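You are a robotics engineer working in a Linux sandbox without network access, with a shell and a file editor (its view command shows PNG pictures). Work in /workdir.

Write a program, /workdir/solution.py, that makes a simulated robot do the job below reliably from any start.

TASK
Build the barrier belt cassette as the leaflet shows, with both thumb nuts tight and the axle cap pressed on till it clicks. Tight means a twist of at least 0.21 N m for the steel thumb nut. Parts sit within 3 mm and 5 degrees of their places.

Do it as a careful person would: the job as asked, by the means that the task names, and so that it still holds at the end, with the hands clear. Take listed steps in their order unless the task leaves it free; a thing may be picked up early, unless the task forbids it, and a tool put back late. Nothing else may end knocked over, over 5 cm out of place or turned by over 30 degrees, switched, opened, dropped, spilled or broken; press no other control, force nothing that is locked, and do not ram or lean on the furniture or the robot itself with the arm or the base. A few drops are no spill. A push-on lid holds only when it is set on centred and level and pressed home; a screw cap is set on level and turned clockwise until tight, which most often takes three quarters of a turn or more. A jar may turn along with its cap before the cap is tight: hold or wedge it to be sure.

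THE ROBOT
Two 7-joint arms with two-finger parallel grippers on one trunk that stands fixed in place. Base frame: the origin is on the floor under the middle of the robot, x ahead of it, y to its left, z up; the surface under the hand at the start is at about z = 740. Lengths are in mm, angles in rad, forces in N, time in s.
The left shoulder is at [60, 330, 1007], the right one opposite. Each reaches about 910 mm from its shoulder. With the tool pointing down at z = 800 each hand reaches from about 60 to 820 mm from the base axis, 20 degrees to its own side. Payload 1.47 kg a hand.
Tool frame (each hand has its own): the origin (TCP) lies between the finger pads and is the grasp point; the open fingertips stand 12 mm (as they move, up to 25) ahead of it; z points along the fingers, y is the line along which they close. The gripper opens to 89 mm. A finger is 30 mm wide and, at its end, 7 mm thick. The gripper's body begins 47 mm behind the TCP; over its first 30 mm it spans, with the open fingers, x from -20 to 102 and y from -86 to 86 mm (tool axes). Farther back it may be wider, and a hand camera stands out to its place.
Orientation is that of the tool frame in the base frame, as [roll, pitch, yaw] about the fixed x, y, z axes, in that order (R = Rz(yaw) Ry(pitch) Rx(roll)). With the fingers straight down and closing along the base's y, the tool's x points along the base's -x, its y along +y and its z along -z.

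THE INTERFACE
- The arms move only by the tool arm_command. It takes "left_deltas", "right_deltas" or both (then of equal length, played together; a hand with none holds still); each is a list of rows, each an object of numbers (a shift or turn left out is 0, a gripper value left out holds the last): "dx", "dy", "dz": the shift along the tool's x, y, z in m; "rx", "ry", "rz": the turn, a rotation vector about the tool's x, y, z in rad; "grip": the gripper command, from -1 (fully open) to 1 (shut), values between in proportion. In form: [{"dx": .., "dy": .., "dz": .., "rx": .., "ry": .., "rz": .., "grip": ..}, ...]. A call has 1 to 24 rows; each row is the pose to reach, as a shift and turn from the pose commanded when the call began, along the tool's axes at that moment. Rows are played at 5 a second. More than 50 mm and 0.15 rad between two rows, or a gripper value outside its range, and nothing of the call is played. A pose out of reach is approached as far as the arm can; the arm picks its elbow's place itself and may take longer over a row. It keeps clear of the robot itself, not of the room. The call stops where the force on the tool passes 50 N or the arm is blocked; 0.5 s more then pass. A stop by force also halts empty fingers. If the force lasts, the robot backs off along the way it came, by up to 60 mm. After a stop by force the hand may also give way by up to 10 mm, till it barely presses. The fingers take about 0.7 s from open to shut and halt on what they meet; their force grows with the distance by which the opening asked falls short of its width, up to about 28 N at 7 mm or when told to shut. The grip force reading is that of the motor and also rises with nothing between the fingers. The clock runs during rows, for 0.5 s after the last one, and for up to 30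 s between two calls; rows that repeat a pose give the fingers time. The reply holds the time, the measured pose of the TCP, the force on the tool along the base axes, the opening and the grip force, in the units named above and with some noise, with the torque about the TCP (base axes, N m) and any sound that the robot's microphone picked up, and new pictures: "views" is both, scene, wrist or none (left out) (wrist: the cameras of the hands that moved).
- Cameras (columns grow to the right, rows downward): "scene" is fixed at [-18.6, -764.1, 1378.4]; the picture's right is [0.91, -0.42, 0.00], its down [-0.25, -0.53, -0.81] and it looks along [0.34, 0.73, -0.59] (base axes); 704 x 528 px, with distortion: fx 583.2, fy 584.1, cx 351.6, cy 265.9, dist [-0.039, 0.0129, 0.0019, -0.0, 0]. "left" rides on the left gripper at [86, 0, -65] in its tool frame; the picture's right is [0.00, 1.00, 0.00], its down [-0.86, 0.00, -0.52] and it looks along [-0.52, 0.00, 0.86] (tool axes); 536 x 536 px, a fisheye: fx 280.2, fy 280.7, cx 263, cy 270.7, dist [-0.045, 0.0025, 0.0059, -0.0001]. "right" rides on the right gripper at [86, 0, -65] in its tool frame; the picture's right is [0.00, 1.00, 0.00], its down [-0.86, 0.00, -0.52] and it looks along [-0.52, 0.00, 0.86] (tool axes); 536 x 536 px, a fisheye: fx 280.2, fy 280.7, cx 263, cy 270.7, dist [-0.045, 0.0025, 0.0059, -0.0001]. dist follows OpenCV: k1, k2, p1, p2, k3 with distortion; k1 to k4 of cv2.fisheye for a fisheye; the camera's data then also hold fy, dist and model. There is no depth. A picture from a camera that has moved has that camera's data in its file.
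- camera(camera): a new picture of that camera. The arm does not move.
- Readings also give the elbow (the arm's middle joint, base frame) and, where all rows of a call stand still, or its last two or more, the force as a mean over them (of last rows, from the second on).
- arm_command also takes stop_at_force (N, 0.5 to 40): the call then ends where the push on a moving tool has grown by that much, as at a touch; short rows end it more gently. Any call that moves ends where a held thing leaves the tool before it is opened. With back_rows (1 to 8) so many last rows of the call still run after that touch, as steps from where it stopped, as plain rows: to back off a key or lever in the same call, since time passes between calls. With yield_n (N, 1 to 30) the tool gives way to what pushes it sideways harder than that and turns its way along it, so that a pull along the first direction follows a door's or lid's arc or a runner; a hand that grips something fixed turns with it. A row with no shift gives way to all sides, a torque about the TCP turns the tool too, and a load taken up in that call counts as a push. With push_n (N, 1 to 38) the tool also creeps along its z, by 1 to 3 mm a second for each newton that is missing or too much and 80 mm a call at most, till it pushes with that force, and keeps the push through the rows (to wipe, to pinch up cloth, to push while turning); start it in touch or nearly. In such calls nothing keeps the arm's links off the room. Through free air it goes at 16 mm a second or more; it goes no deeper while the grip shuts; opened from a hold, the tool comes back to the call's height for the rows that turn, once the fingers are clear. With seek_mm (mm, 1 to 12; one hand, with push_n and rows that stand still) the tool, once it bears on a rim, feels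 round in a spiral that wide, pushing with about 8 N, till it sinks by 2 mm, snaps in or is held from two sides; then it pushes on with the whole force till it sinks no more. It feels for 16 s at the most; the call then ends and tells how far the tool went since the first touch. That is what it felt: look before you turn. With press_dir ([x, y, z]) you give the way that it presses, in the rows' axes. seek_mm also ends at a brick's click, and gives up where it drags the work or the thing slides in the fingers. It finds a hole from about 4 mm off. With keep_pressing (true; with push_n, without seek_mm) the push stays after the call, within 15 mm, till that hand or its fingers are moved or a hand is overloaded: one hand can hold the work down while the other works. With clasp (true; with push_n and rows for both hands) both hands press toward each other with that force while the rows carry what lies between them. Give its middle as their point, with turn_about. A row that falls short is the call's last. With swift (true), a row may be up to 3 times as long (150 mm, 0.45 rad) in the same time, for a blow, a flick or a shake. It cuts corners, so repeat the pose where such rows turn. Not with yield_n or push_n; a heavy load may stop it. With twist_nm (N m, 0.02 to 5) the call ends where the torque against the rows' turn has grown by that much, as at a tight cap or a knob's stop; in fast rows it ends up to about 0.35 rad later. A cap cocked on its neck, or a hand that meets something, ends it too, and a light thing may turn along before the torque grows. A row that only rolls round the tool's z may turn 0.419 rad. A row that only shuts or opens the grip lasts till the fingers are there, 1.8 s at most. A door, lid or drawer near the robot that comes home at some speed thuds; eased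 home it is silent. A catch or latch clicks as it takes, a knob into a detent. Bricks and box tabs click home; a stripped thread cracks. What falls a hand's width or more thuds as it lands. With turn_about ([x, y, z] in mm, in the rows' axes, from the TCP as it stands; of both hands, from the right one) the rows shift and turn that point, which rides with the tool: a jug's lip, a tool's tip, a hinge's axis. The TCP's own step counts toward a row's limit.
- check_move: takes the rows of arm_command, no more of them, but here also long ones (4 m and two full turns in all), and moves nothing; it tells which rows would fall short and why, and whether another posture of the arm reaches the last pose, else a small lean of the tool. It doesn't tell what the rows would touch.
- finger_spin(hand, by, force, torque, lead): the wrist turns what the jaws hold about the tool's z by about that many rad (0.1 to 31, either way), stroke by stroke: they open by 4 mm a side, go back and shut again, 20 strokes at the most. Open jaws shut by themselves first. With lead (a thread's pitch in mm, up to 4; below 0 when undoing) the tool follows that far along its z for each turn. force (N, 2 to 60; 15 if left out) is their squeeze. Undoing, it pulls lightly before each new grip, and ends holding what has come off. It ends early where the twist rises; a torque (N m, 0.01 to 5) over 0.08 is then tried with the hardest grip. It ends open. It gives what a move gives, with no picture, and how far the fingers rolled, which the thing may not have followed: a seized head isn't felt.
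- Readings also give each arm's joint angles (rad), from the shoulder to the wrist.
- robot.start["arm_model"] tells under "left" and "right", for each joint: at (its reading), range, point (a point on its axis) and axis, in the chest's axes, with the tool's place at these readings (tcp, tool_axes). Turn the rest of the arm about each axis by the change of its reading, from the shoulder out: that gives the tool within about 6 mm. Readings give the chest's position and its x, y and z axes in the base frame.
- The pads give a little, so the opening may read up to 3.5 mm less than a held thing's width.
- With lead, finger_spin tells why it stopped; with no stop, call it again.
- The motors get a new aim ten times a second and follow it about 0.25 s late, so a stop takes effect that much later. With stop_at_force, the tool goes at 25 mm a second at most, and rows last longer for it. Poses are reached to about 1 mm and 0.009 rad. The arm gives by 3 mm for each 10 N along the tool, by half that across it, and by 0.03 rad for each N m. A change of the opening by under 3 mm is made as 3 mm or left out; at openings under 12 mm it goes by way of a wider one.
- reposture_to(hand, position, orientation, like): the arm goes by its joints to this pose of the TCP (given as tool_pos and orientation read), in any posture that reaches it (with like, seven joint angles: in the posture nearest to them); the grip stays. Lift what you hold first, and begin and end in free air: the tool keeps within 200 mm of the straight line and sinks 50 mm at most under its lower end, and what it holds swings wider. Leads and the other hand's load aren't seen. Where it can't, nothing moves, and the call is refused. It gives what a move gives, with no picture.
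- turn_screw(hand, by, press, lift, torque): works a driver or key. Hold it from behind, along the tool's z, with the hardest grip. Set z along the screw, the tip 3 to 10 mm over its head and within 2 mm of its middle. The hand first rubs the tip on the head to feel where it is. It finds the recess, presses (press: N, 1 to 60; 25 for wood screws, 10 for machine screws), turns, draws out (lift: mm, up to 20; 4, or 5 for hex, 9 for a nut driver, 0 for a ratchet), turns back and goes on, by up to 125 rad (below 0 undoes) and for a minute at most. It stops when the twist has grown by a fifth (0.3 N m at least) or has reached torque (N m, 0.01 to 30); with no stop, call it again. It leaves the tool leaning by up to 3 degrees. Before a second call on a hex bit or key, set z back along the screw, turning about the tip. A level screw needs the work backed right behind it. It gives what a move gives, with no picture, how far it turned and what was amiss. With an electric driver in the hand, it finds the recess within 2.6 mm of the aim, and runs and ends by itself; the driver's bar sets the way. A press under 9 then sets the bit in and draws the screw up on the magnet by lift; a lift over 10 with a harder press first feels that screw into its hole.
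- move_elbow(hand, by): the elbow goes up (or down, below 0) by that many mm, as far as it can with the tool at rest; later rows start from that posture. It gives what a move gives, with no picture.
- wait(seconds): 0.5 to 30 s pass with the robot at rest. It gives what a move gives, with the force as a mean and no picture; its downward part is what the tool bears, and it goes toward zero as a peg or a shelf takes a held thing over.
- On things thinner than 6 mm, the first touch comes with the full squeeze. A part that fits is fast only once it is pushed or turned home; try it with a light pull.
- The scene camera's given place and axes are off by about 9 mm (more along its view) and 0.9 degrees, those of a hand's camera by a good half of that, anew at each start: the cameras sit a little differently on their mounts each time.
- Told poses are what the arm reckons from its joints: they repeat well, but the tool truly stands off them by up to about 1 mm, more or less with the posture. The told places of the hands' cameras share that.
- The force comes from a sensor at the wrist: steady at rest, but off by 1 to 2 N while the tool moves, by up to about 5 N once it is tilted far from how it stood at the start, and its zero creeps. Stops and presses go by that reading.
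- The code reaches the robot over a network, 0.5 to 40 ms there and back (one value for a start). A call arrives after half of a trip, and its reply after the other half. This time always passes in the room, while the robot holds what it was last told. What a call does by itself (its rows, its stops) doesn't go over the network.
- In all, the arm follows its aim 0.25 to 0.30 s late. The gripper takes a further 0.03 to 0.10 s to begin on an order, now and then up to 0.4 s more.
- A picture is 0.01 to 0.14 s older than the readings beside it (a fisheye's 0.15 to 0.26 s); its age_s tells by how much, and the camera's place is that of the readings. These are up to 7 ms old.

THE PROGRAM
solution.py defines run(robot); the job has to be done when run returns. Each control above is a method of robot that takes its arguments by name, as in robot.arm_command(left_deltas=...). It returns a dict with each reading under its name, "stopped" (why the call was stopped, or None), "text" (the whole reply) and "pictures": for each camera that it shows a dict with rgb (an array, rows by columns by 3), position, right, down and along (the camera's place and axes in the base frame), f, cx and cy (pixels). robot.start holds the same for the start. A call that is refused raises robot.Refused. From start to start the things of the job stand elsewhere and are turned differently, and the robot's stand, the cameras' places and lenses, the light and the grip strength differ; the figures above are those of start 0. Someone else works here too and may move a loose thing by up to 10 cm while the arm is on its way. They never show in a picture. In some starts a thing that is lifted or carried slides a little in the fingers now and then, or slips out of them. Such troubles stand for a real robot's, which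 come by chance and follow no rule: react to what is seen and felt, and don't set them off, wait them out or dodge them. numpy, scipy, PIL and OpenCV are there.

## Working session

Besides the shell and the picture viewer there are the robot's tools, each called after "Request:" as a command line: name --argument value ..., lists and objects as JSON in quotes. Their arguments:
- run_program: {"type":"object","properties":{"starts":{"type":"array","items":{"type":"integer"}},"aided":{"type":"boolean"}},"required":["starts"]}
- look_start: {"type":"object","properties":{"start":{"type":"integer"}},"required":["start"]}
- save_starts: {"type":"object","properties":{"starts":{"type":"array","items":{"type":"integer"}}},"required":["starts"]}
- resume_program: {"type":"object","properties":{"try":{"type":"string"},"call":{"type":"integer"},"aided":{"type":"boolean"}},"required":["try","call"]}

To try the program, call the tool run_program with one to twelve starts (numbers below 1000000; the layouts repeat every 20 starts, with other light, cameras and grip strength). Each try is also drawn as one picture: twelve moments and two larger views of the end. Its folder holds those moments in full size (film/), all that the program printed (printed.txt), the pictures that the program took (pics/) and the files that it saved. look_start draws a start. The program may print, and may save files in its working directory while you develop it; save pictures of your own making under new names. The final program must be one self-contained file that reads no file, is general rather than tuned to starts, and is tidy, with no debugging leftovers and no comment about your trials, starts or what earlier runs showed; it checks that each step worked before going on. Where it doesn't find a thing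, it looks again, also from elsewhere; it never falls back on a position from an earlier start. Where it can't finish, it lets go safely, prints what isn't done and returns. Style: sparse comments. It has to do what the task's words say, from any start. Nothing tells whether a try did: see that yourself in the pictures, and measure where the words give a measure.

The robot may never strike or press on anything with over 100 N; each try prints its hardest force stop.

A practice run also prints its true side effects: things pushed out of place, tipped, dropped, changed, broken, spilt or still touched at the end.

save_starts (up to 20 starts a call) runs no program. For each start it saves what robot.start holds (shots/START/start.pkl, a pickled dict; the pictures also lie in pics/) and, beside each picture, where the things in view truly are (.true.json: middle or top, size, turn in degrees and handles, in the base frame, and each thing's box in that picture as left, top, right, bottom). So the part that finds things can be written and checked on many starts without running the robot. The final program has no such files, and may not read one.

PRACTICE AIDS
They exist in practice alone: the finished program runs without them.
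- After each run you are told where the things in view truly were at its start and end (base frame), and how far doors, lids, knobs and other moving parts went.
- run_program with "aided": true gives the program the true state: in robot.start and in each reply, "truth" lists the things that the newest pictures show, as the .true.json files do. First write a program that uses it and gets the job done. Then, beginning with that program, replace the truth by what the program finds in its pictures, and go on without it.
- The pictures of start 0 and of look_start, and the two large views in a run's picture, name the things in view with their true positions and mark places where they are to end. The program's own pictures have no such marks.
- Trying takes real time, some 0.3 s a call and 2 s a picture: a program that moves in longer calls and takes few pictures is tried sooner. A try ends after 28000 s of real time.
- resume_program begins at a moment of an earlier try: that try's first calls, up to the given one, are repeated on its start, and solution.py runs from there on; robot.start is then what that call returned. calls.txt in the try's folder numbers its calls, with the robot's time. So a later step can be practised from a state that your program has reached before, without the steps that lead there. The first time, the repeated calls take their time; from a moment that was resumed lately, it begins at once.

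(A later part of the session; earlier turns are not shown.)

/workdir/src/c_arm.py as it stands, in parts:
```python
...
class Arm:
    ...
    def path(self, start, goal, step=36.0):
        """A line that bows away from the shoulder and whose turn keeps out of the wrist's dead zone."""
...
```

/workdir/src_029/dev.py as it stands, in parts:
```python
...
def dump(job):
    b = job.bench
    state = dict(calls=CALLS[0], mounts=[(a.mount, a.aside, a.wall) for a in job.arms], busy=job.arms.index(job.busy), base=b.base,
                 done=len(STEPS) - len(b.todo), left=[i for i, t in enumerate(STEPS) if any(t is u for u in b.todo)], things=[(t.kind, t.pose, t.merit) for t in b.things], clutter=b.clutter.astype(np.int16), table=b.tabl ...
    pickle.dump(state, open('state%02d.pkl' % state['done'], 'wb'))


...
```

Request:
run_program --starts '[102,105,106,109,110,112,117,118,107,103,115,114]' --aided false

```text
start 102: the program ran to its end; ended at 2054 s after 985 calls; force stops 0; side effects: none; picture: runs/030_start102/film.png
truly, at the start (base frame, mm): cassette base middle [343.0, -160.0, 809.0], turned -63.0 degrees; nylon bush middle [337.0, -546.0, 747.0], turned -72.0 degrees; nylon bush middle [315.0, -468.0, 747.0], turned 20.0 degrees; spring drum middle [271.0, -351.0, 747.0], turned -9.0 degrees; red belt spool middle [498.0, -280.0, 765.0], turned -58.0 degrees; brake pad middle [310.0, -286.0, 747.0], turned -53.0 degrees; brake pad middle [477.0, -195.0, 747.0], turned 93.0 degrees; corner pillar middle [243.0, 101.0, 799.0], turned -94.0 degrees; corner pillar middle [240.0, 46.0, 799.0], turned -94.0 degrees; corner pillar middle [303.0, 97.0, 799.0], turned -94.0 degrees; corner pillar middle [300.0, 42.0, 799.0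], turned -94.0 degrees; belt roller middle [236.0, -9.0, 796.0], turned -94.0 degrees; belt roller middle [296.0, -12.0, 796.0], turned -94.0 degrees; wall panel middle [439.0, -443.0, 798.0], turned 14.0 degrees; wall panel middle [450.0, -491.0, 798.0], turned 14.0 degrees; wall panel middle [462.0, -540.0, 798.0], turned 14.0 degrees
truly, at the end (base frame, mm): cassette base middle [341.0, -159.0, 809.0], turned -62.0 degrees; corner pillar middle [362.0, -93.0, 799.0], turned 114.0 degrees; corner pillar middle [275.0, -139.0, 799.0], turned -141.0 degrees; corner pillar middle [321.0, -226.0, 799.0], turned 15.0 degrees; corner pillar middle [408.0, -180.0, 799.0], turned -52.0 degrees; belt roller middle [302.0, -193.0, 796.0], turned 179.0 degrees; belt roller middle [291.0, -173.0, 796.0], turned 84.0 degrees; wall panel middle [366.0, -206.0, 798.0], turned 28.0 degrees; wall panel middle [317.0, -113.0, 798.0], turned 28.0 degrees; cassette lid middle [341.0, -160.0, 855.0], turned -62.0 degrees; steel thumb nut middle [321.0, -226.0, 859.0], turned -165.0 degrees; steel thumb nut middle [362.0, -93.0, 859.0], turned -103.0 degrees; axle cap middle [341.0, -159.0, 874.0], turned 121.0 degrees; panel stand middle [450.0, -491.0, 753.0], turned -77.0 degrees

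start 105: the program ran to its end; ended at 1322 s after 582 calls; force stops 0; side effects: none; picture: runs/030_start105/film.png
truly, at the start (base frame, mm): cassette base middle [362.0, -212.0, 809.0], turned 83.0 degrees; nylon bush middle [301.0, 9.0, 747.0], turned -150.0 degrees; nylon bush middle [528.0, -132.0, 747.0], turned -76.0 degrees; spring drum middle [570.0, -37.0, 747.0], turned -104.0 degrees; red belt spool middle [442.0, -28.0, 765.0], turned 160.0 degrees; brake pad middle [335.0, -359.0, 747.0], turned -108.0 degrees; brake pad middle [640.0, -294.0, 747.0], turned 15.0 degrees; corner pillar middle [370.0, 252.0, 799.0], turned -82.0 degrees; corner pillar middle [378.0, 198.0, 799.0], turned -82.0 degrees; corner pillar middle [429.0, 261.0, 799.0], turned -82.0 degrees; corner pillar middle [437.0, 206.0, 799.0], turned -82.0 degrees; belt roller middle [386.0, 143.0, 796.0], turned -82.0 degrees; belt roller middle [445.0, 152.0, 796.0], turned -82.0 degrees; wall panel middle [504.0, -252.0, 798.0], turned 12.0 degrees; wall panel middle [515.0, -301.0, 798.0], turned 12.0 degrees; wall panel middle [525.0, -350.0, 798.0], turned 12.0 degrees
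truly, at the end (base frame, mm): cassette base middle [362.0, -213.0, 809.0], turned 83.0 degrees; spring drum middle [362.0, -213.0, 773.0], turned -112.0 degrees; red belt spool middle [362.0, -213.0, 805.0], turned -43.0 degrees; corner pillar middle [307.0, -255.0, 799.0], turned -179.0 degrees; corner pillar middle [405.0, -267.0, 799.0], turned -43.0 degrees; corner pillar middle [320.0, -159.0, 799.0], turned -59.0 degrees; corner pillar middle [417.0, -171.0, 799.0], turned -88.0 degrees; belt roller middle [413.0, -209.0, 796.0], turned -44.0 degrees; belt roller middle [411.0, -231.0, 796.0], turned -44.0 degrees; wall panel middle [310.0, -207.0, 798.0], turned 83.0 degrees; wall panel middle [356.0, -266.0, 798.0], turned -7.0 degrees; cassette lid middle [363.0, -214.0, 855.0], turned -97.0 degrees; steel thumb nut middle [417.0, -171.0, 859.0], turned 111.0 degrees; steel thumb nut middle [307.0, -256.0, 859.0], turned 4.0 degrees; axle cap middle [362.0, -213.0, 874.0], turned -107.0 degrees

start 106: the program ran to its end; ended at 1542 s after 721 calls; force stops 0; side effects: pressed on wallx+ with the arm or base; picture: runs/030_start106/film.png
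truly, at the start (base frame, mm): cassette base middle [302.0, -49.0, 809.0], turned 173.0 degrees; nylon bush middle [518.0, 26.0, 747.0], turned 48.0 degrees; nylon bush middle [607.0, -410.0, 747.0], turned 102.0 degrees; spring drum middle [357.0, -288.0, 747.0], turned -10.0 degrees; red belt spool middle [541.0, -149.0, 765.0], turned 8.0 degrees; brake pad middle [414.0, -86.0, 747.0], turned -106.0 degrees; brake pad middle [422.0, -177.0, 747.0], turned -157.0 degrees; corner pillar middle [261.0, 240.0, 799.0], turned -101.0 degrees; corner pillar middle [250.0, 186.0, 799.0], turned -101.0 degrees; corner pillar middle [320.0, 228.0, 799.0], turned -101.0 degrees; corner pillar middle [309.0, 174.0, 799.0], turned -101.0 degrees; belt roller middle [240.0, 132.0, 796.0], turned -101.0 degrees; belt roller middle [299.0, 120.0, 796.0], turned -101.0 degrees; wall panel middle [455.0, -300.0, 798.0], turned 0.0 degrees; wall panel middle [455.0, -350.0, 798.0], turned 0.0 degrees; wall panel middle [455.0, -400.0, 798.0], turned 0.0 degrees
truly, at the end (base frame, mm): cassette base middle [302.0, -49.0, 809.0], turned 173.0 degrees; corner pillar middle [357.0, -6.0, 799.0], turned -93.0 degrees; corner pillar middle [247.0, -91.0, 799.0], turned -47.0 degrees; corner pillar middle [259.0, 6.0, 799.0], turned -144.0 degrees; corner pillar middle [344.0, -103.0, 799.0], turned 41.0 degrees; belt roller middle [320.0, 1.0, 796.0], turned 58.0 degrees; belt roller middle [298.0, 4.0, 796.0], turned 25.0 degrees; wall panel middle [295.0, -102.0, 798.0], turned -7.0 degrees; wall panel middle [354.0, -55.0, 798.0], turned 83.0 degrees; wall panel middle [249.0, -42.0, 798.0], turned 83.0 degrees; cassette lid middle [302.0, -49.0, 855.0], turned -7.0 degrees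; steel thumb nut middle [344.0, -104.0, 859.0], turned 45.0 degrees; steel thumb nut middle [259.0, 6.0, 859.0], turned -96.0 degrees; axle cap middle [302.0, -49.0, 874.0], turned -49.0 degrees; panel stand middle [455.0, -350.0, 753.0], turned -89.0 degrees

start 109: the program ran to its end; ended at 2961 s after 1358 calls; force stops 0; side effects: none; picture: runs/030_start109/film.png
truly, at the start (base frame, mm): cassette base middle [522.0, -113.0, 809.0], turned 88.0 degrees; nylon bush middle [303.0, -447.0, 747.0], turned 52.0 degrees; nylon bush middle [462.0, -580.0, 747.0], turned -142.0 degrees; spring drum middle [297.0, -244.0, 747.0], turned 129.0 degrees; red belt spool middle [408.0, -297.0, 765.0], turned 144.0 degrees; brake pad middle [270.0, 35.0, 747.0], turned -97.0 degrees; brake pad middle [320.0, -44.0, 747.0], turned -124.0 degrees; corner pillar middle [352.0, 233.0, 799.0], turned -94.0 degrees; corner pillar middle [348.0, 178.0, 799.0], turned -94.0 degrees; corner pillar middle [411.0, 229.0, 799.0], turned -94.0 degrees; corner pillar middle [408.0, 174.0, 799.0], turned -94.0 degrees; belt roller middle [344.0, 123.0, 796.0], turned -94.0 degrees; belt roller middle [404.0, 119.0, 796.0], turned -94.0 degrees; wall panel middle [561.0, -253.0, 798.0], turned 3.0 degrees; wall panel middle [563.0, -303.0, 798.0], turned 3.0 degrees; wall panel middle [566.0, -353.0, 798.0], turned 3.0 degrees
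truly, at the end (base frame, mm): cassette base middle [522.0, -113.0, 809.0], turned 88.0 degrees; red belt spool middle [523.0, -114.0, 805.0], turned -128.0 degrees; corner pillar middle [472.0, -160.0, 799.0], turned 26.0 degrees; corner pillar middle [570.0, -164.0, 799.0], turned 102.0 degrees; corner pillar middle [574.0, -67.0, 799.0], turned -51.0 degrees; corner pillar middle [475.0, -62.0, 799.0], turned 38.0 degrees; belt roller middle [574.0, -126.0, 796.0], turned -127.0 degrees; wall panel middle [470.0, -111.0, 798.0], turned 88.0 degrees; wall panel middle [521.0, -166.0, 798.0], turned -2.0 degrees; wall panel middle [525.0, -60.0, 798.0], turned -2.0 degrees; cassette lid middle [523.0, -113.0, 855.0], turned -2.0 degrees; steel thumb nut middle [472.0, -160.0, 859.0], turned 91.0 degrees; steel thumb nut middle [573.0, -66.0, 859.0], turned -74.0 degrees; axle cap middle [134.0, -158.0, 54.0], turned -70.0 degrees
Stopped: the cap does not go into its place. Not fitted: cap.

start 110: the program ran to its end; ended at 1277 s after 593 calls; force stops 0; side effects: none; picture: runs/030_start110/film.png
truly, at the start (base frame, mm): cassette base middle [388.0, 0.0, 809.0], turned -89.0 degrees; nylon bush middle [528.0, 57.0, 747.0], turned -3.0 degrees; nylon bush middle [503.0, 3.0, 747.0], turned -75.0 degrees; spring drum middle [251.0, 42.0, 747.0], turned 102.0 degrees; red belt spool middle [523.0, -148.0, 765.0], turned -79.0 degrees; brake pad middle [491.0, -67.0, 747.0], turned -74.0 degrees; brake pad middle [236.0, -286.0, 747.0], turned 31.0 degrees; corner pillar middle [249.0, 249.0, 799.0], turned -76.0 degrees; corner pillar middle [262.0, 196.0, 799.0], turned -76.0 degrees; corner pillar middle [307.0, 264.0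, 799.0], turned -76.0 degrees; corner pillar middle [320.0, 211.0, 799.0], turned -76.0 degrees; belt roller middle [276.0, 143.0, 796.0], turned -76.0 degrees; belt roller middle [334.0, 157.0, 796.0], turned -76.0 degrees; wall panel middle [355.0, -310.0, 798.0], turned 23.0 degrees; wall panel middle [374.0, -356.0, 798.0], turned 23.0 degrees; wall panel middle [393.0, -402.0, 798.0], turned 23.0 degrees
truly, at the end (base frame, mm): cassette base middle [388.0, 0.0, 809.0], turned -89.0 degrees; corner pillar middle [437.0, 49.0, 799.0], turned -15.0 degrees; corner pillar middle [340.0, -50.0, 799.0], turned 31.0 degrees; corner pillar middle [339.0, 48.0, 799.0], turned 15.0 degrees; corner pillar middle [438.0, -49.0, 799.0], turned 60.0 degrees; belt roller middle [337.0, 10.0, 796.0], turned -15.0 degrees; belt roller middle [337.0, -13.0, 796.0], turned -30.0 degrees; wall panel middle [389.0, -53.0, 798.0], turned 1.0 degrees; cassette lid middle [388.0, -1.0, 855.0], turned -89.0 degrees; steel thumb nut middle [437.0, 50.0, 859.0], turned 55.0 degrees; steel thumb nut middle [340.0, -50.0, 859.0], turned 39.0 degrees; axle cap middle [388.0, 0.0, 874.0], turned 25.0 degrees; panel stand middle [374.0, -356.0, 753.0], turned -67.0 degrees

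start 112: the program ran to its end; ended at 1498 s after 672 calls; force stops 0; side effects: none; picture: runs/030_start112/film.png
truly, at the start (base frame, mm): cassette base middle [449.0, -19.0, 809.0], turned -167.0 degrees; nylon bush middle [327.0, 93.0, 747.0], turned 157.0 degrees; nylon bush middle [677.0, -25.0, 747.0], turned -48.0 degrees; spring drum middle [547.0, -197.0, 747.0], turned -78.0 degrees; red belt spool middle [611.0, -294.0, 765.0], turned 15.0 degrees; brake pad middle [372.0, -403.0, 747.0], turned -63.0 degrees; brake pad middle [481.0, -124.0, 747.0], turned 177.0 degrees; corner pillar middle [400.0, 206.0, 799.0], turned -80.0 degrees; corner pillar middle [410.0, 152.0, 799.0], turned -80.0 degrees; corner pillar middle [459.0, 216.0, 799.0], turned -80.0 degrees; corner pillar middle [469.0, 162.0, 799.0], turned -80.0 degrees; belt roller middle [419.0, 98.0, 796.0], turned -80.0 degrees; belt roller middle [478.0, 108.0, 796.0], turned -80.0 degrees; wall panel middle [490.0, -315.0, 798.0], turned 1.0 degrees; wall panel middle [491.0, -365.0, 798.0], turned 1.0 degrees; wall panel middle [492.0, -415.0, 798.0], turned 1.0 degrees
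truly, at the end (base frame, mm): cassette base middle [449.0, -19.0, 809.0], turned -167.0 degrees; corner pillar middle [508.0, -55.0, 799.0], turned 157.0 degrees; corner pillar middle [486.0, 40.0, 799.0], turned 68.0 degrees; corner pillar middle [412.0, -77.0, 799.0], turned 68.0 degrees; corner pillar middle [390.0, 18.0, 799.0], turned -22.0 degrees; wall panel middle [500.0, -7.0, 798.0], turned 103.0 degrees; wall panel middle [461.0, -70.0, 798.0], turned 13.0 degrees; wall panel middle [397.0, -31.0, 798.0], turned 103.0 degrees; cassette lid middle [449.0, -19.0, 855.0], turned 13.0 degrees; steel thumb nut middle [507.0, -55.0, 859.0], turned -134.0 degrees; steel thumb nut middle [390.0, 18.0, 859.0], turned 85.0 degrees; axle cap middle [449.0, -19.0, 874.0], turned 145.0 degrees; panel stand middle [491.0, -365.0, 753.0], turned -89.0 degrees

start 117: the program ran to its end; ended at 1352 s after 605 calls; force stops 0; side effects: none; picture: runs/030_start117/film.png
truly, at the start (base frame, mm): cassette base middle [543.0, -56.0, 809.0], turned 121.0 degrees; nylon bush middle [340.0, -440.0, 747.0], turned 49.0 degrees; nylon bush middle [418.0, -15.0, 747.0], turned -39.0 degrees; spring drum middle [406.0, -338.0, 747.0], turned 124.0 degrees; red belt spool middle [554.0, -224.0, 765.0], turned -132.0 degrees; brake pad middle [418.0, -130.0, 747.0], turned -38.0 degrees; brake pad middle [330.0, -91.0, 747.0], turned -136.0 degrees; corner pillar middle [348.0, 164.0, 799.0], turned -85.0 degrees; corner pillar middle [354.0, 109.0, 799.0], turned -85.0 degrees; corner pillar middle [408.0, 170.0, 799.0], turned -85.0 degrees; corner pillar middle [413.0, 115.0, 799.0], turned -85.0 degrees; belt roller middle [359.0, 55.0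, 796.0], turned -85.0 degrees; belt roller middle [418.0, 60.0, 796.0], turned -85.0 degrees; wall panel middle [527.0, -386.0, 798.0], turned -3.0 degrees; wall panel middle [524.0, -436.0, 798.0], turned -3.0 degrees; wall panel middle [521.0, -486.0, 798.0], turned -3.0 degrees
truly, at the end (base frame, mm): cassette base middle [544.0, -57.0, 809.0], turned 121.0 degrees; spring drum middle [544.0, -57.0, 773.0], turned -174.0 degrees; red belt spool middle [544.0, -57.0, 805.0], turned 35.0 degrees; corner pillar middle [611.0, -73.0, 799.0], turned 111.0 degrees; corner pillar middle [477.0, -40.0, 799.0], turned -99.0 degrees; corner pillar middle [528.0, -124.0, 799.0], turned 97.0 degrees; wall panel middle [498.0, -84.0, 798.0], turned -59.0 degrees; wall panel middle [571.0, -102.0, 798.0], turned 31.0 degrees; cassette lid middle [545.0, -57.0, 855.0], turned 121.0 degrees; steel thumb nut middle [561.0, 11.0, 859.0], turned 151.0 degrees; steel thumb nut middle [527.0, -124.0, 859.0], turned 84.0 degrees; axle cap middle [544.0, -57.0, 874.0], turned -79.0 degrees; panel stand middle [526.0, -437.0, 753.0], turned -96.0 degrees

start 118: the program ran to its end; ended at 1562 s after 728 calls; force stops 0; side effects: none; picture: runs/030_start118/film.png
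truly, at the start (base frame, mm): cassette base middle [516.0, -51.0, 809.0], turned 82.0 degrees; nylon bush middle [301.0, 16.0, 747.0], turned -177.0 degrees; nylon bush middle [363.0, 36.0, 747.0], turned 118.0 degrees; spring drum middle [300.0, -92.0, 747.0], turned 76.0 degrees; red belt spool middle [544.0, -426.0, 765.0], turned 52.0 degrees; brake pad middle [473.0, 116.0, 747.0], turned -77.0 degrees; brake pad middle [378.0, -83.0, 747.0], turned 78.0 degrees; corner pillar middle [314.0, 313.0, 799.0], turned -85.0 degrees; corner pillar middle [318.0, 258.0, 799.0], turned -85.0 degrees; corner pillar middle [374.0, 318.0, 799.0], turned -85.0 degrees; corner pillar middle [378.0, 263.0, 799.0], turned -85.0 degrees; belt roller middle [323.0, 204.0, 796.0], turned -85.0 degrees; belt roller middle [382.0, 208.0, 796.0], turned -85.0 degrees; wall panel middle [485.0, -187.0, 798.0], turned 8.0 degrees; wall panel middle [492.0, -237.0, 798.0], turned 8.0 degrees; wall panel middle [499.0, -286.0, 798.0], turned 8.0 degrees
truly, at the end (base frame, mm): cassette base middle [517.0, -51.0, 809.0], turned 82.0 degrees; corner pillar middle [462.0, -93.0, 799.0], turned -120.0 degrees; corner pillar middle [475.0, 5.0, 799.0], turned 26.0 degrees; corner pillar middle [559.0, -107.0, 799.0], turned 27.0 degrees; belt roller middle [566.0, -69.0, 796.0], turned -48.0 degrees; wall panel middle [464.0, -43.0, 798.0], turned 82.0 degrees; wall panel middle [510.0, -103.0, 798.0], turned -8.0 degrees; cassette lid middle [517.0, -50.0, 855.0], turned 82.0 degrees; steel thumb nut middle [461.0, -93.0, 859.0], turned 34.0 degrees; steel thumb nut middle [572.0, -9.0, 859.0], turned 6.0 degrees; axle cap middle [517.0, -51.0, 874.0], turned -60.0 degrees

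start 107: the program ran to its end; ended at 1213 s after 553 calls; force stops 0; side effects: none; picture: runs/030_start107/film.png
truly, at the start (base frame, mm): cassette base middle [400.0, 108.0, 809.0], turned 88.0 degrees; nylon bush middle [455.0, -61.0, 747.0], turned 130.0 degrees; nylon bush middle [560.0, 45.0, 747.0], turned -22.0 degrees; spring drum middle [300.0, -126.0, 747.0], turned -105.0 degrees; red belt spool middle [573.0, 137.0, 765.0], turned -130.0 degrees; brake pad middle [521.0, -119.0, 747.0], turned -32.0 degrees; brake pad middle [544.0, -40.0, 747.0], turned 64.0 degrees; corner pillar middle [318.0, 335.0, 799.0], turned -98.0 degrees; corner pillar middle [310.0, 281.0, 799.0], turned -98.0 degrees; corner pillar middle [377.0, 327.0, 799.0], turned -98.0 degrees; corner pillar middle [370.0, 273.0, 799.0], turned -98.0 degrees; belt roller middle [303.0, 227.0, 796.0], turned -98.0 degrees; belt roller middle [362.0, 218.0, 796.0], turned -98.0 degrees; wall panel middle [490.0, -247.0, 798.0], turned 11.0 degrees; wall panel middle [500.0, -296.0, 798.0], turned 11.0 degrees; wall panel middle [509.0, -345.0, 798.0], turned 11.0 degrees
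truly, at the end (base frame, mm): cassette base middle [400.0, 107.0, 809.0], turned 88.0 degrees; corner pillar middle [451.0, 154.0, 799.0], turned -115.0 degrees; corner pillar middle [349.0, 60.0, 799.0], turned -2.0 degrees; corner pillar middle [448.0, 56.0, 799.0], turned 20.0 degrees; corner pillar middle [353.0, 158.0, 799.0], turned -70.0 degrees; belt roller middle [451.0, 94.0, 796.0], turned 124.0 degrees; belt roller middle [452.0, 116.0, 796.0], turned -70.0 degrees; wall panel middle [347.0, 110.0, 798.0], turned 88.0 degrees; wall panel middle [398.0, 55.0, 798.0], turned -2.0 degrees; wall panel middle [402.0, 160.0, 798.0], turned -2.0 degrees; cassette lid middle [401.0, 107.0, 855.0], turned 88.0 degrees; steel thumb nut middle [350.0, 60.0, 859.0], turned -48.0 degrees; steel thumb nut middle [451.0, 154.0, 859.0], turned 91.0 degrees; axle cap middle [400.0, 107.0, 874.0], turned 144.0 degrees; panel stand middle [499.0, -296.0, 753.0], turned -79.0 degrees

start 103: the program ran to its end; ended at 1556 s after 733 calls; force stops 0; side effects: none; picture: runs/030_start103/film.png
truly, at the start (base frame, mm): cassette base middle [548.0, 37.0, 809.0], turned -170.0 degrees; nylon bush middle [422.0, -40.0, 747.0], turned -140.0 degrees; nylon bush middle [389.0, 38.0, 747.0], turned -169.0 degrees; spring drum middle [400.0, -194.0, 747.0], turned -57.0 degrees; red belt spool middle [671.0, -239.0, 765.0], turned -174.0 degrees; brake pad middle [380.0, -320.0, 747.0], turned -146.0 degrees; brake pad middle [482.0, -63.0, 747.0], turned -2.0 degrees; corner pillar middle [369.0, 215.0, 799.0], turned -88.0 degrees; corner pillar middle [371.0, 160.0, 799.0], turned -88.0 degrees; corner pillar middle [428.0, 217.0, 799.0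], turned -88.0 degrees; corner pillar middle [431.0, 162.0, 799.0], turned -88.0 degrees; belt roller middle [373.0, 105.0, 796.0], turned -88.0 degrees; belt roller middle [433.0, 108.0, 796.0], turned -88.0 degrees; wall panel middle [555.0, -200.0, 798.0], turned 0.0 degrees; wall panel middle [555.0, -250.0, 798.0], turned 0.0 degrees; wall panel middle [555.0, -300.0, 798.0], turned 0.0 degrees
truly, at the end (base frame, mm): cassette base middle [547.0, 37.0, 809.0], turned -170.0 degrees; spring drum middle [548.0, 37.0, 773.0], turned 56.0 degrees; red belt spool middle [548.0, 37.0, 805.0], turned -29.0 degrees; brake pad middle [523.0, 33.0, 759.0], turned 10.0 degrees; corner pillar middle [588.0, 94.0, 799.0], turned 57.0 degrees; corner pillar middle [604.0, -3.0, 799.0], turned 11.0 degrees; corner pillar middle [508.0, -19.0, 799.0], turned 57.0 degrees; corner pillar middle [491.0, 77.0, 799.0], turned 56.0 degrees; belt roller middle [550.0, 89.0, 796.0], turned 72.0 degrees; belt roller middle [529.0, 86.0, 796.0], turned 57.0 degrees; wall panel middle [495.0, 28.0, 798.0], turned -80.0 degrees; wall panel middle [556.0, -15.0, 798.0], turned 10.0 degrees; wall panel middle [599.0, 46.0, 798.0], turned -80.0 degrees; cassette lid middle [547.0, 37.0, 855.0], turned 99.0 degrees; steel thumb nut middle [604.0, -3.0, 859.0], turned -171.0 degrees; steel thumb nut middle [491.0, 77.0, 859.0], turned 158.0 degrees

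start 115: the program ran to its end; ended at 1384 s after 629 calls; force stops 0; side effects: none; picture: runs/030_start115/film.png
truly, at the start (base frame, mm): cassette base middle [483.0, -117.0, 809.0], turned 91.0 degrees; nylon bush middle [431.0, -230.0, 747.0], turned 7.0 degrees; nylon bush middle [337.0, -80.0, 747.0], turned 129.0 degrees; spring drum middle [438.0, -361.0, 747.0], turned -73.0 degrees; red belt spool middle [593.0, -195.0, 765.0], turned -170.0 degrees; brake pad middle [719.0, -379.0, 747.0], turned 153.0 degrees; brake pad middle [345.0, -359.0, 747.0], turned 32.0 degrees; corner pillar middle [358.0, 221.0, 799.0], turned -101.0 degrees; corner pillar middle [348.0, 167.0, 799.0], turned -101.0 degrees; corner pillar middle [417.0, 210.0, 799.0], turned -101.0 degrees; corner pillar middle [407.0, 156.0, 799.0], turned -101.0 degrees; belt roller middle [338.0, 113.0, 796.0], turned -101.0 degrees; belt roller middle [397.0, 102.0, 796.0], turned -101.0 degrees; wall panel middle [555.0, -284.0, 798.0], turned 0.0 degrees; wall panel middle [555.0, -334.0, 798.0], turned 0.0 degrees; wall panel middle [555.0, -384.0, 798.0], turned 0.0 degrees
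truly, at the end (base frame, mm): cassette base middle [483.0, -117.0, 809.0], turned 91.0 degrees; corner pillar middle [435.0, -167.0, 799.0], turned 36.0 degrees; corner pillar middle [534.0, -165.0, 799.0], turned -9.0 degrees; corner pillar middle [433.0, -69.0, 799.0], turned -9.0 degrees; corner pillar middle [532.0, -67.0, 799.0], turned 36.0 degrees; belt roller middle [534.0, -105.0, 796.0], turned -55.0 degrees; belt roller middle [534.0, -127.0, 796.0], turned -39.0 degrees; wall panel middle [484.0, -170.0, 798.0], turned 1.0 degrees; wall panel middle [430.0, -117.0, 798.0], turned 91.0 degrees; cassette lid middle [483.0, -117.0, 855.0], turned 1.0 degrees; steel thumb nut middle [435.0, -167.0, 859.0], turned -177.0 degrees; steel thumb nut middle [531.0, -67.0, 859.0], turned -135.0 degrees; axle cap middle [483.0, -117.0, 874.0], turned -73.0 degrees

start 114: the program ran to its end; ended at 13 s after 7 calls; force stops 0; side effects: none; picture: runs/030_start114/film.png
truly, at the start (base frame, mm): cassette base middle [323.0, -75.0, 809.0], turned -171.0 degrees; nylon bush middle [566.0, -47.0, 747.0], turned -115.0 degrees; nylon bush middle [553.0, -294.0, 747.0], turned -6.0 degrees; spring drum middle [495.0, -86.0, 747.0], turned 128.0 degrees; red belt spool middle [325.0, -415.0, 765.0], turned -134.0 degrees; brake pad middle [323.0, -346.0, 747.0], turned 111.0 degrees; brake pad middle [293.0, -284.0, 747.0], turned -73.0 degrees; corner pillar middle [329.0, 179.0, 799.0], turned -97.0 degrees; corner pillar middle [323.0, 124.0, 799.0], turned -97.0 degrees; corner pillar middle [389.0, 171.0, 799.0], turned -97.0 degrees; corner pillar middle [382.0, 117.0, 799.0], turned -97.0 degrees; belt roller middle [316.0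, 69.0, 796.0], turned -97.0 degrees; belt roller middle [376.0, 62.0, 796.0], turned -97.0 degrees; wall panel middle [517.0, -355.0, 798.0], turned 10.0 degrees; wall panel middle [526.0, -404.0, 798.0], turned 10.0 degrees; wall panel middle [535.0, -454.0, 798.0], turned 10.0 degrees
truly, at the end (base frame, mm): cassette base middle [323.0, -75.0, 809.0], turned -171.0 degrees; nylon bush middle [566.0, -47.0, 747.0], turned -115.0 degrees; nylon bush middle [553.0, -294.0, 747.0], turned -6.0 degrees; spring drum middle [495.0, -86.0, 747.0], turned 128.0 degrees; red belt spool middle [325.0, -415.0, 765.0], turned -134.0 degrees; brake pad middle [323.0, -346.0, 747.0], turned 111.0 degrees; brake pad middle [293.0, -284.0, 747.0], turned -73.0 degrees; corner pillar middle [329.0, 179.0, 799.0], turned -97.0 degrees; corner pillar middle [323.0, 124.0, 799.0], turned -97.0 degrees; corner pillar middle [389.0, 171.0, 799.0], turned -97.0 degrees; corner pillar middle [382.0, 117.0, 799.0], turned -97.0 degrees; belt roller middle [316.0, 69.0, 796.0], turned -97.0 degrees; belt roller middle [376.0, 62.0, 796.0], turned -97.0 degrees; wall panel middle [517.0, -355.0, 798.0], turned 10.0 degrees; wall panel middle [526.0, -404.0, 798.0], turned 10.0 degrees; wall panel middle [535.0, -454.0, 798.0], turned 10.0 degrees
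Stopped: the table is not in view. Not fitted: pad, pad, bush, drum, roller, roller, spool, bush, pillar, pillar, pillar, pillar, panel, panel, panel, lid, nut, nut, cap.
```

```bash
cd /workdir && ls runs/030_start114/pics && cat runs/030_start114/calls.txt | cut -c1-200 && python3 - <<'E'
import cv2,numpy as np,glob
fs=sorted(glob.glob('runs/030_start114/pics/*.png'))
ims=[cv2.resize(cv2.imread(f),(400,400)) for f in fs]
cv2.imwrite('v/c1.png',np.hstack(ims))
E
```

```text
000_left.json
000_left.png
000_right.json
000_right.png
000_scene.json
000_scene.png
006_right.json
006_right.png
1 3.3 s reposture_to
2 7.0 s reposture_to
3 9.5 s reposture_to
4 10.2 s arm_command
5 10.2 s camera
6 12.7 s reposture_to
7 13.4 s reposture_to
```

View /workdir/v/c1.png

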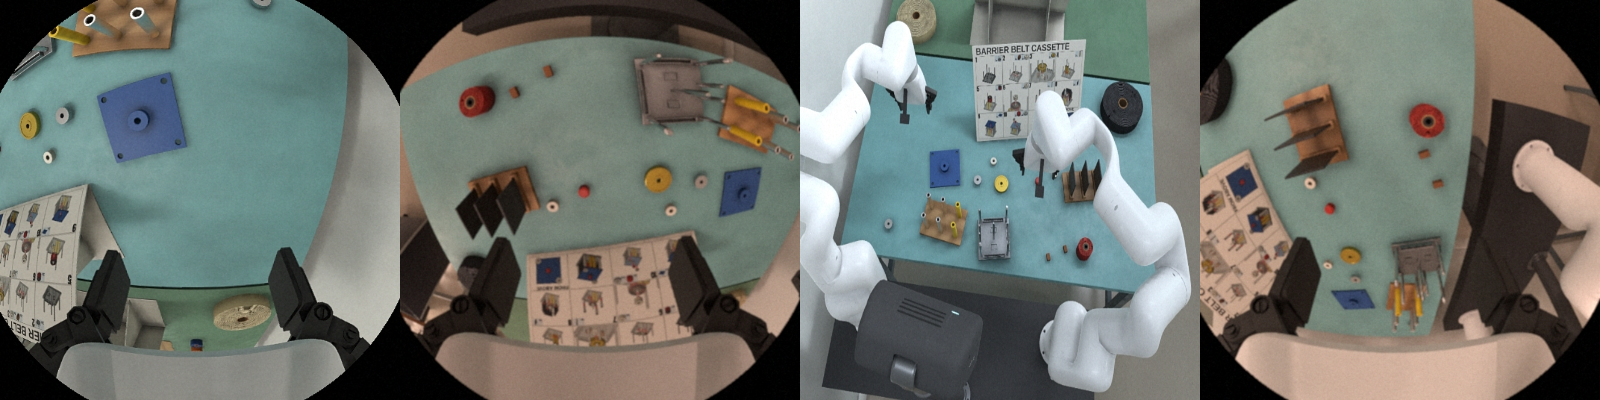

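Request:
save_starts --starts '[200,201,202,203,204,205,206,207,208,209,210,211,212,213,214,215,216,217,218,219]'

```text
shots/200: start.pkl, pics/000_scene.true.json, pics/000_right.true.json, pics/000_left.true.json
shots/201: start.pkl, pics/000_scene.true.json, pics/000_right.true.json, pics/000_left.true.json
shots/202: start.pkl, pics/000_scene.true.json, pics/000_right.true.json, pics/000_left.true.json
shots/203: start.pkl, pics/000_scene.true.json, pics/000_right.true.json, pics/000_left.true.json
shots/204: start.pkl, pics/000_scene.true.json, pics/000_right.true.json, pics/000_left.true.json
shots/205: start.pkl, pics/000_scene.true.json, pics/000_right.true.json, pics/000_left.true.json
shots/206: start.pkl, pics/000_scene.true.json, pics/000_right.true.json, pics/000_left.true.json
shots/207: start.pkl, pics/000_scene.true.json, pics/000_right.true.json, pics/000_left.true.json
shots/208: start.pkl, pics/000_scene.true.json, pics/000_right.true.json, pics/000_left.true.json
shots/209: start.pkl, pics/000_scene.true.json, pics/000_right.true.json, pics/000_left.true.json
shots/210: start.pkl, pics/000_scene.true.json, pics/000_right.true.json, pics/000_left.true.json
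shots/211: start.pkl, pics/000_scene.true.json, pics/000_right.true.json, pics/000_left.true.json
shots/212: start.pkl, pics/000_scene.true.json, pics/000_right.true.json, pics/000_left.true.json
shots/213: start.pkl, pics/000_scene.true.json, pics/000_right.true.json, pics/000_left.true.json
shots/214: start.pkl, pics/000_scene.true.json, pics/000_right.true.json, pics/000_left.true.json
shots/215: start.pkl, pics/000_scene.true.json, pics/000_right.true.json, pics/000_left.true.json
shots/216: start.pkl, pics/000_scene.true.json, pics/000_right.true.json, pics/000_left.true.json
shots/217: start.pkl, pics/000_scene.true.json, pics/000_right.true.json, pics/000_left.true.json
shots/218: start.pkl, pics/000_scene.true.json, pics/000_right.true.json, pics/000_left.true.json
shots/219: start.pkl, pics/000_scene.true.json, pics/000_right.true.json, pics/000_left.true.json
```

```bash
cd /workdir && ls shots | tr '\n' ' '; ls shots/200 shots/200/pics; df -h . | tail -1; du -sh runs
```

```text
0 1 10 11 12 13 14 15 16 17 18 19 2 200 201 202 203 204 205 206 207 208 209 210 211 212 213 214 215 216 217 218 219 3 4 5 6 7 8 9 shots/200:
pics
start.pkl

shots/200/pics:
000_left.json
000_left.png
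000_left.true.json
000_right.json
000_right.png
000_right.true.json
000_scene.json
000_scene.png
000_scene.true.json
/dev/vda        252G  8.3G   73G  11% /
5.3G	runs
```

Request:
save_starts --starts '[220,221,222,223,224,225,226,227,228,229,230,231,232,233,234,235,236,237,238,239]'

```text
shots/220: start.pkl, pics/000_scene.true.json, pics/000_right.true.json, pics/000_left.true.json
shots/221: start.pkl, pics/000_scene.true.json, pics/000_right.true.json, pics/000_left.true.json
shots/222: start.pkl, pics/000_scene.true.json, pics/000_right.true.json, pics/000_left.true.json
shots/223: start.pkl, pics/000_scene.true.json, pics/000_right.true.json, pics/000_left.true.json
shots/224: start.pkl, pics/000_scene.true.json, pics/000_right.true.json, pics/000_left.true.json
shots/225: start.pkl, pics/000_scene.true.json, pics/000_right.true.json, pics/000_left.true.json
shots/226: start.pkl, pics/000_scene.true.json, pics/000_right.true.json, pics/000_left.true.json
shots/227: start.pkl, pics/000_scene.true.json, pics/000_right.true.json, pics/000_left.true.json
shots/228: start.pkl, pics/000_scene.true.json, pics/000_right.true.json, pics/000_left.true.json
shots/229: start.pkl, pics/000_scene.true.json, pics/000_right.true.json, pics/000_left.true.json
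shots/230: start.pkl, pics/000_scene.true.json, pics/000_right.true.json, pics/000_left.true.json
shots/231: start.pkl, pics/000_scene.true.json, pics/000_right.true.json, pics/000_left.true.json
shots/232: start.pkl, pics/000_scene.true.json, pics/000_right.true.json, pics/000_left.true.json
shots/233: start.pkl, pics/000_scene.true.json, pics/000_right.true.json, pics/000_left.true.json
shots/234: start.pkl, pics/000_scene.true.json, pics/000_right.true.json, pics/000_left.true.json
shots/235: start.pkl, pics/000_scene.true.json, pics/000_right.true.json, pics/000_left.true.json
shots/236: start.pkl, pics/000_scene.true.json, pics/000_right.true.json, pics/000_left.true.json
shots/237: start.pkl, pics/000_scene.true.json, pics/000_right.true.json, pics/000_left.true.json
shots/238: start.pkl, pics/000_scene.true.json, pics/000_right.true.json, pics/000_left.true.json
shots/239: start.pkl, pics/000_scene.true.json, pics/000_right.true.json, pics/000_left.true.json
```

Request:
save_starts --starts '[240,241,242,243,244,245,246,247,248,249,250,251,252,253,254,255,256,257,258,259]'

```text
shots/240: start.pkl, pics/000_scene.true.json, pics/000_right.true.json, pics/000_left.true.json
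shots/241: start.pkl, pics/000_scene.true.json, pics/000_right.true.json, pics/000_left.true.json
shots/242: start.pkl, pics/000_scene.true.json, pics/000_right.true.json, pics/000_left.true.json
shots/243: start.pkl, pics/000_scene.true.json, pics/000_right.true.json, pics/000_left.true.json
shots/244: start.pkl, pics/000_scene.true.json, pics/000_right.true.json, pics/000_left.true.json
shots/245: start.pkl, pics/000_scene.true.json, pics/000_right.true.json, pics/000_left.true.json
shots/246: start.pkl, pics/000_scene.true.json, pics/000_right.true.json, pics/000_left.true.json
shots/247: start.pkl, pics/000_scene.true.json, pics/000_right.true.json, pics/000_left.true.json
shots/248: start.pkl, pics/000_scene.true.json, pics/000_right.true.json, pics/000_left.true.json
shots/249: start.pkl, pics/000_scene.true.json, pics/000_right.true.json, pics/000_left.true.json
shots/250: start.pkl, pics/000_scene.true.json, pics/000_right.true.json, pics/000_left.true.json
shots/251: start.pkl, pics/000_scene.true.json, pics/000_right.true.json, pics/000_left.true.json
shots/252: start.pkl, pics/000_scene.true.json, pics/000_right.true.json, pics/000_left.true.json
shots/253: start.pkl, pics/000_scene.true.json, pics/000_right.true.json, pics/000_left.true.json
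shots/254: start.pkl, pics/000_scene.true.json, pics/000_right.true.json, pics/000_left.true.json
shots/255: start.pkl, pics/000_scene.true.json, pics/000_right.true.json, pics/000_left.true.json
shots/256: start.pkl, pics/000_scene.true.json, pics/000_right.true.json, pics/000_left.true.json
shots/257: start.pkl, pics/000_scene.true.json, pics/000_right.true.json, pics/000_left.true.json
shots/258: start.pkl, pics/000_scene.true.json, pics/000_right.true.json, pics/000_left.true.json
shots/259: start.pkl, pics/000_scene.true.json, pics/000_right.true.json, pics/000_left.true.json
```

Request:
save_starts --starts '[260,261,262,263,264,265,266,267,268,269,270,271,272,273,274,275,276,277,278,279]'

```text
shots/260: start.pkl, pics/000_scene.true.json, pics/000_right.true.json, pics/000_left.true.json
shots/261: start.pkl, pics/000_scene.true.json, pics/000_right.true.json, pics/000_left.true.json
shots/262: start.pkl, pics/000_scene.true.json, pics/000_right.true.json, pics/000_left.true.json
shots/263: start.pkl, pics/000_scene.true.json, pics/000_right.true.json, pics/000_left.true.json
shots/264: start.pkl, pics/000_scene.true.json, pics/000_right.true.json, pics/000_left.true.json
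shots/265: start.pkl, pics/000_scene.true.json, pics/000_right.true.json, pics/000_left.true.json
shots/266: start.pkl, pics/000_scene.true.json, pics/000_right.true.json, pics/000_left.true.json
shots/267: start.pkl, pics/000_scene.true.json, pics/000_right.true.json, pics/000_left.true.json
shots/268: start.pkl, pics/000_scene.true.json, pics/000_right.true.json, pics/000_left.true.json
shots/269: start.pkl, pics/000_scene.true.json, pics/000_right.true.json, pics/000_left.true.json
shots/270: start.pkl, pics/000_scene.true.json, pics/000_right.true.json, pics/000_left.true.json
shots/271: start.pkl, pics/000_scene.true.json, pics/000_right.true.json, pics/000_left.true.json
shots/272: start.pkl, pics/000_scene.true.json, pics/000_right.true.json, pics/000_left.true.json
shots/273: start.pkl, pics/000_scene.true.json, pics/000_right.true.json, pics/000_left.true.json
shots/274: start.pkl, pics/000_scene.true.json, pics/000_right.true.json, pics/000_left.true.json
shots/275: start.pkl, pics/000_scene.true.json, pics/000_right.true.json, pics/000_left.true.json
shots/276: start.pkl, pics/000_scene.true.json, pics/000_right.true.json, pics/000_left.true.json
shots/277: start.pkl, pics/000_scene.true.json, pics/000_right.true.json, pics/000_left.true.json
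shots/278: start.pkl, pics/000_scene.true.json, pics/000_right.true.json, pics/000_left.true.json
shots/279: start.pkl, pics/000_scene.true.json, pics/000_right.true.json, pics/000_left.true.json
```

Request:
save_starts --starts '[280,281,282,283,284,285,286,287,288,289,290,291,292,293,294,295,296,297,298,299]'

```text
shots/280: start.pkl, pics/000_scene.true.json, pics/000_right.true.json, pics/000_left.true.json
shots/281: start.pkl, pics/000_scene.true.json, pics/000_right.true.json, pics/000_left.true.json
shots/282: start.pkl, pics/000_scene.true.json, pics/000_right.true.json, pics/000_left.true.json
shots/283: start.pkl, pics/000_scene.true.json, pics/000_right.true.json, pics/000_left.true.json
shots/284: start.pkl, pics/000_scene.true.json, pics/000_right.true.json, pics/000_left.true.json
shots/285: start.pkl, pics/000_scene.true.json, pics/000_right.true.json, pics/000_left.true.json
shots/286: start.pkl, pics/000_scene.true.json, pics/000_right.true.json, pics/000_left.true.json
shots/287: start.pkl, pics/000_scene.true.json, pics/000_right.true.json, pics/000_left.true.json
shots/288: start.pkl, pics/000_scene.true.json, pics/000_right.true.json, pics/000_left.true.json
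shots/289: start.pkl, pics/000_scene.true.json, pics/000_right.true.json, pics/000_left.true.json
shots/290: start.pkl, pics/000_scene.true.json, pics/000_right.true.json, pics/000_left.true.json
shots/291: start.pkl, pics/000_scene.true.json, pics/000_right.true.json, pics/000_left.true.json
shots/292: start.pkl, pics/000_scene.true.json, pics/000_right.true.json, pics/000_left.true.json
shots/293: start.pkl, pics/000_scene.true.json, pics/000_right.true.json, pics/000_left.true.json
shots/294: start.pkl, pics/000_scene.true.json, pics/000_right.true.json, pics/000_left.true.json
shots/295: start.pkl, pics/000_scene.true.json, pics/000_right.true.json, pics/000_left.true.json
shots/296: start.pkl, pics/000_scene.true.json, pics/000_right.true.json, pics/000_left.true.json
shots/297: start.pkl, pics/000_scene.true.json, pics/000_right.true.json, pics/000_left.true.json
shots/298: start.pkl, pics/000_scene.true.json, pics/000_right.true.json, pics/000_left.true.json
shots/299: start.pkl, pics/000_scene.true.json, pics/000_right.true.json, pics/000_left.true.json
```

```bash
cd /workdir && cat > t55.py <<'E'
import cv2,numpy as np,glob,os,pickle
seen={}
for d in glob.glob('shots/*')+glob.glob('runs/0*'):
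    n=int(d.split('start')[1]) if 'start' in d else int(d.split('/')[1])
    if os.path.exists(d+'/pics/000_left.png') and os.path.exists(d+'/pics/000_right.png') and (n not in seen or 'shots' in d) and '02[678]' not in d and not any(k in d for k in('026_','027_','028_')): seen[n]=d
rows=[]
for n,d in seen.items():
    for side in('left','right'):
        f=f'{d}/pics/000_{side}.png';raw=cv2.imread(f)[...,::-1].astype(np.float32);im=cv2.GaussianBlur(raw,(0,0),0.9)
        r,g,b=cv2.split(np.log(im+8));w,c,l=r-g,b-g,np.maximum(r,g)
        P=np.s_[490:520,200:336];ww,wc,wl=(np.median(x[P]) for x in(w,c,l))
        t=(w-ww<-0.15)&(c-w-wc+ww>0.1)&(c-wc<0.2)&(l>4)
        old=((w<-0.13)&(c-w>0.1)&(c<0.2)&(l>4)).sum()
        noise=np.std((raw-im)[P]);
        rows.append((n,side=='left',ww,wc,wl,np.median(w[t]),np.median(c[t]),np.median(l[t]),t.sum(),old,noise,f))
A=np.array([r[:-1] for r in rows],float);np.set_printoptions(precision=2,suppress=True,linewidth=150)
print(len(A))
for name,v in (('white warm',A[:,2]),('white cool',A[:,3]),('white light',A[:,4]),('table warm',A[:,5]),('table cool',A[:,6]),('table light',A[:,7]),('rel warm',A[:,5]-A[:,2]),('rel cool',A[:,6]-A[:,3]),('rel light',A[:,7]-A[:,4]),('count',A[:,8]),('old/new',A[:,9]/A[:,8]),('noise',A[:,10])):
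    print('%-12s'%name,np.percentile(v,[0,1,5,50,95,99,100]))
pick=[]
for k in (2,3,7,10):
    o=np.argsort(A[:,k]);pick+=list(o[:2])+list(o[-2:])
ims=[]
for i in pick:
    im=cv2.resize(cv2.imread(rows[i][-1]),(330,330),interpolation=cv2.INTER_AREA);cv2.putText(im,'%d %s'%(rows[i][0],'LR'[1-int(rows[i][1])]),(2,16),0,0.6,(0,255,255),2);ims.append(im)
cv2.imwrite('v/c1.png',np.vstack([np.hstack(ims[i:i+4]) for i in range(0,16,4)]))
pickle.dump(rows,open('/tmp/cams.pkl','wb'))
E
python3 t55.py
```

```text
310
white warm   [-0.26 -0.09 -0.05  0.01  0.06  0.1   0.18]
white cool   [-0.12 -0.1  -0.07 -0.02  0.03  0.05  0.15]
white light  [4.31 4.64 4.78 5.   5.21 5.35 5.4 ]
table warm   [-0.54 -0.35 -0.32 -0.27 -0.21 -0.19 -0.08]
table cool   [-0.09 -0.07 -0.04  0.01  0.05  0.08  0.18]
table light  [4.42 4.75 4.88 5.07 5.25 5.31 5.33]
rel warm     [-0.3  -0.3  -0.3  -0.28 -0.24 -0.22 -0.19]
rel cool     [-0.01 -0.    0.01  0.02  0.04  0.06  0.07]
rel light    [-0.21 -0.16 -0.09  0.06  0.22  0.28  0.42]
count        [ 77846.    81650.52  88750.8  105956.   124369.8  128619.56 134949.  ]
old/new      [0.   0.83 0.95 1.   1.07 1.11 1.92]
noise        [ 0.45  0.46  0.51  1.1   5.83  9.16 15.16]
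```

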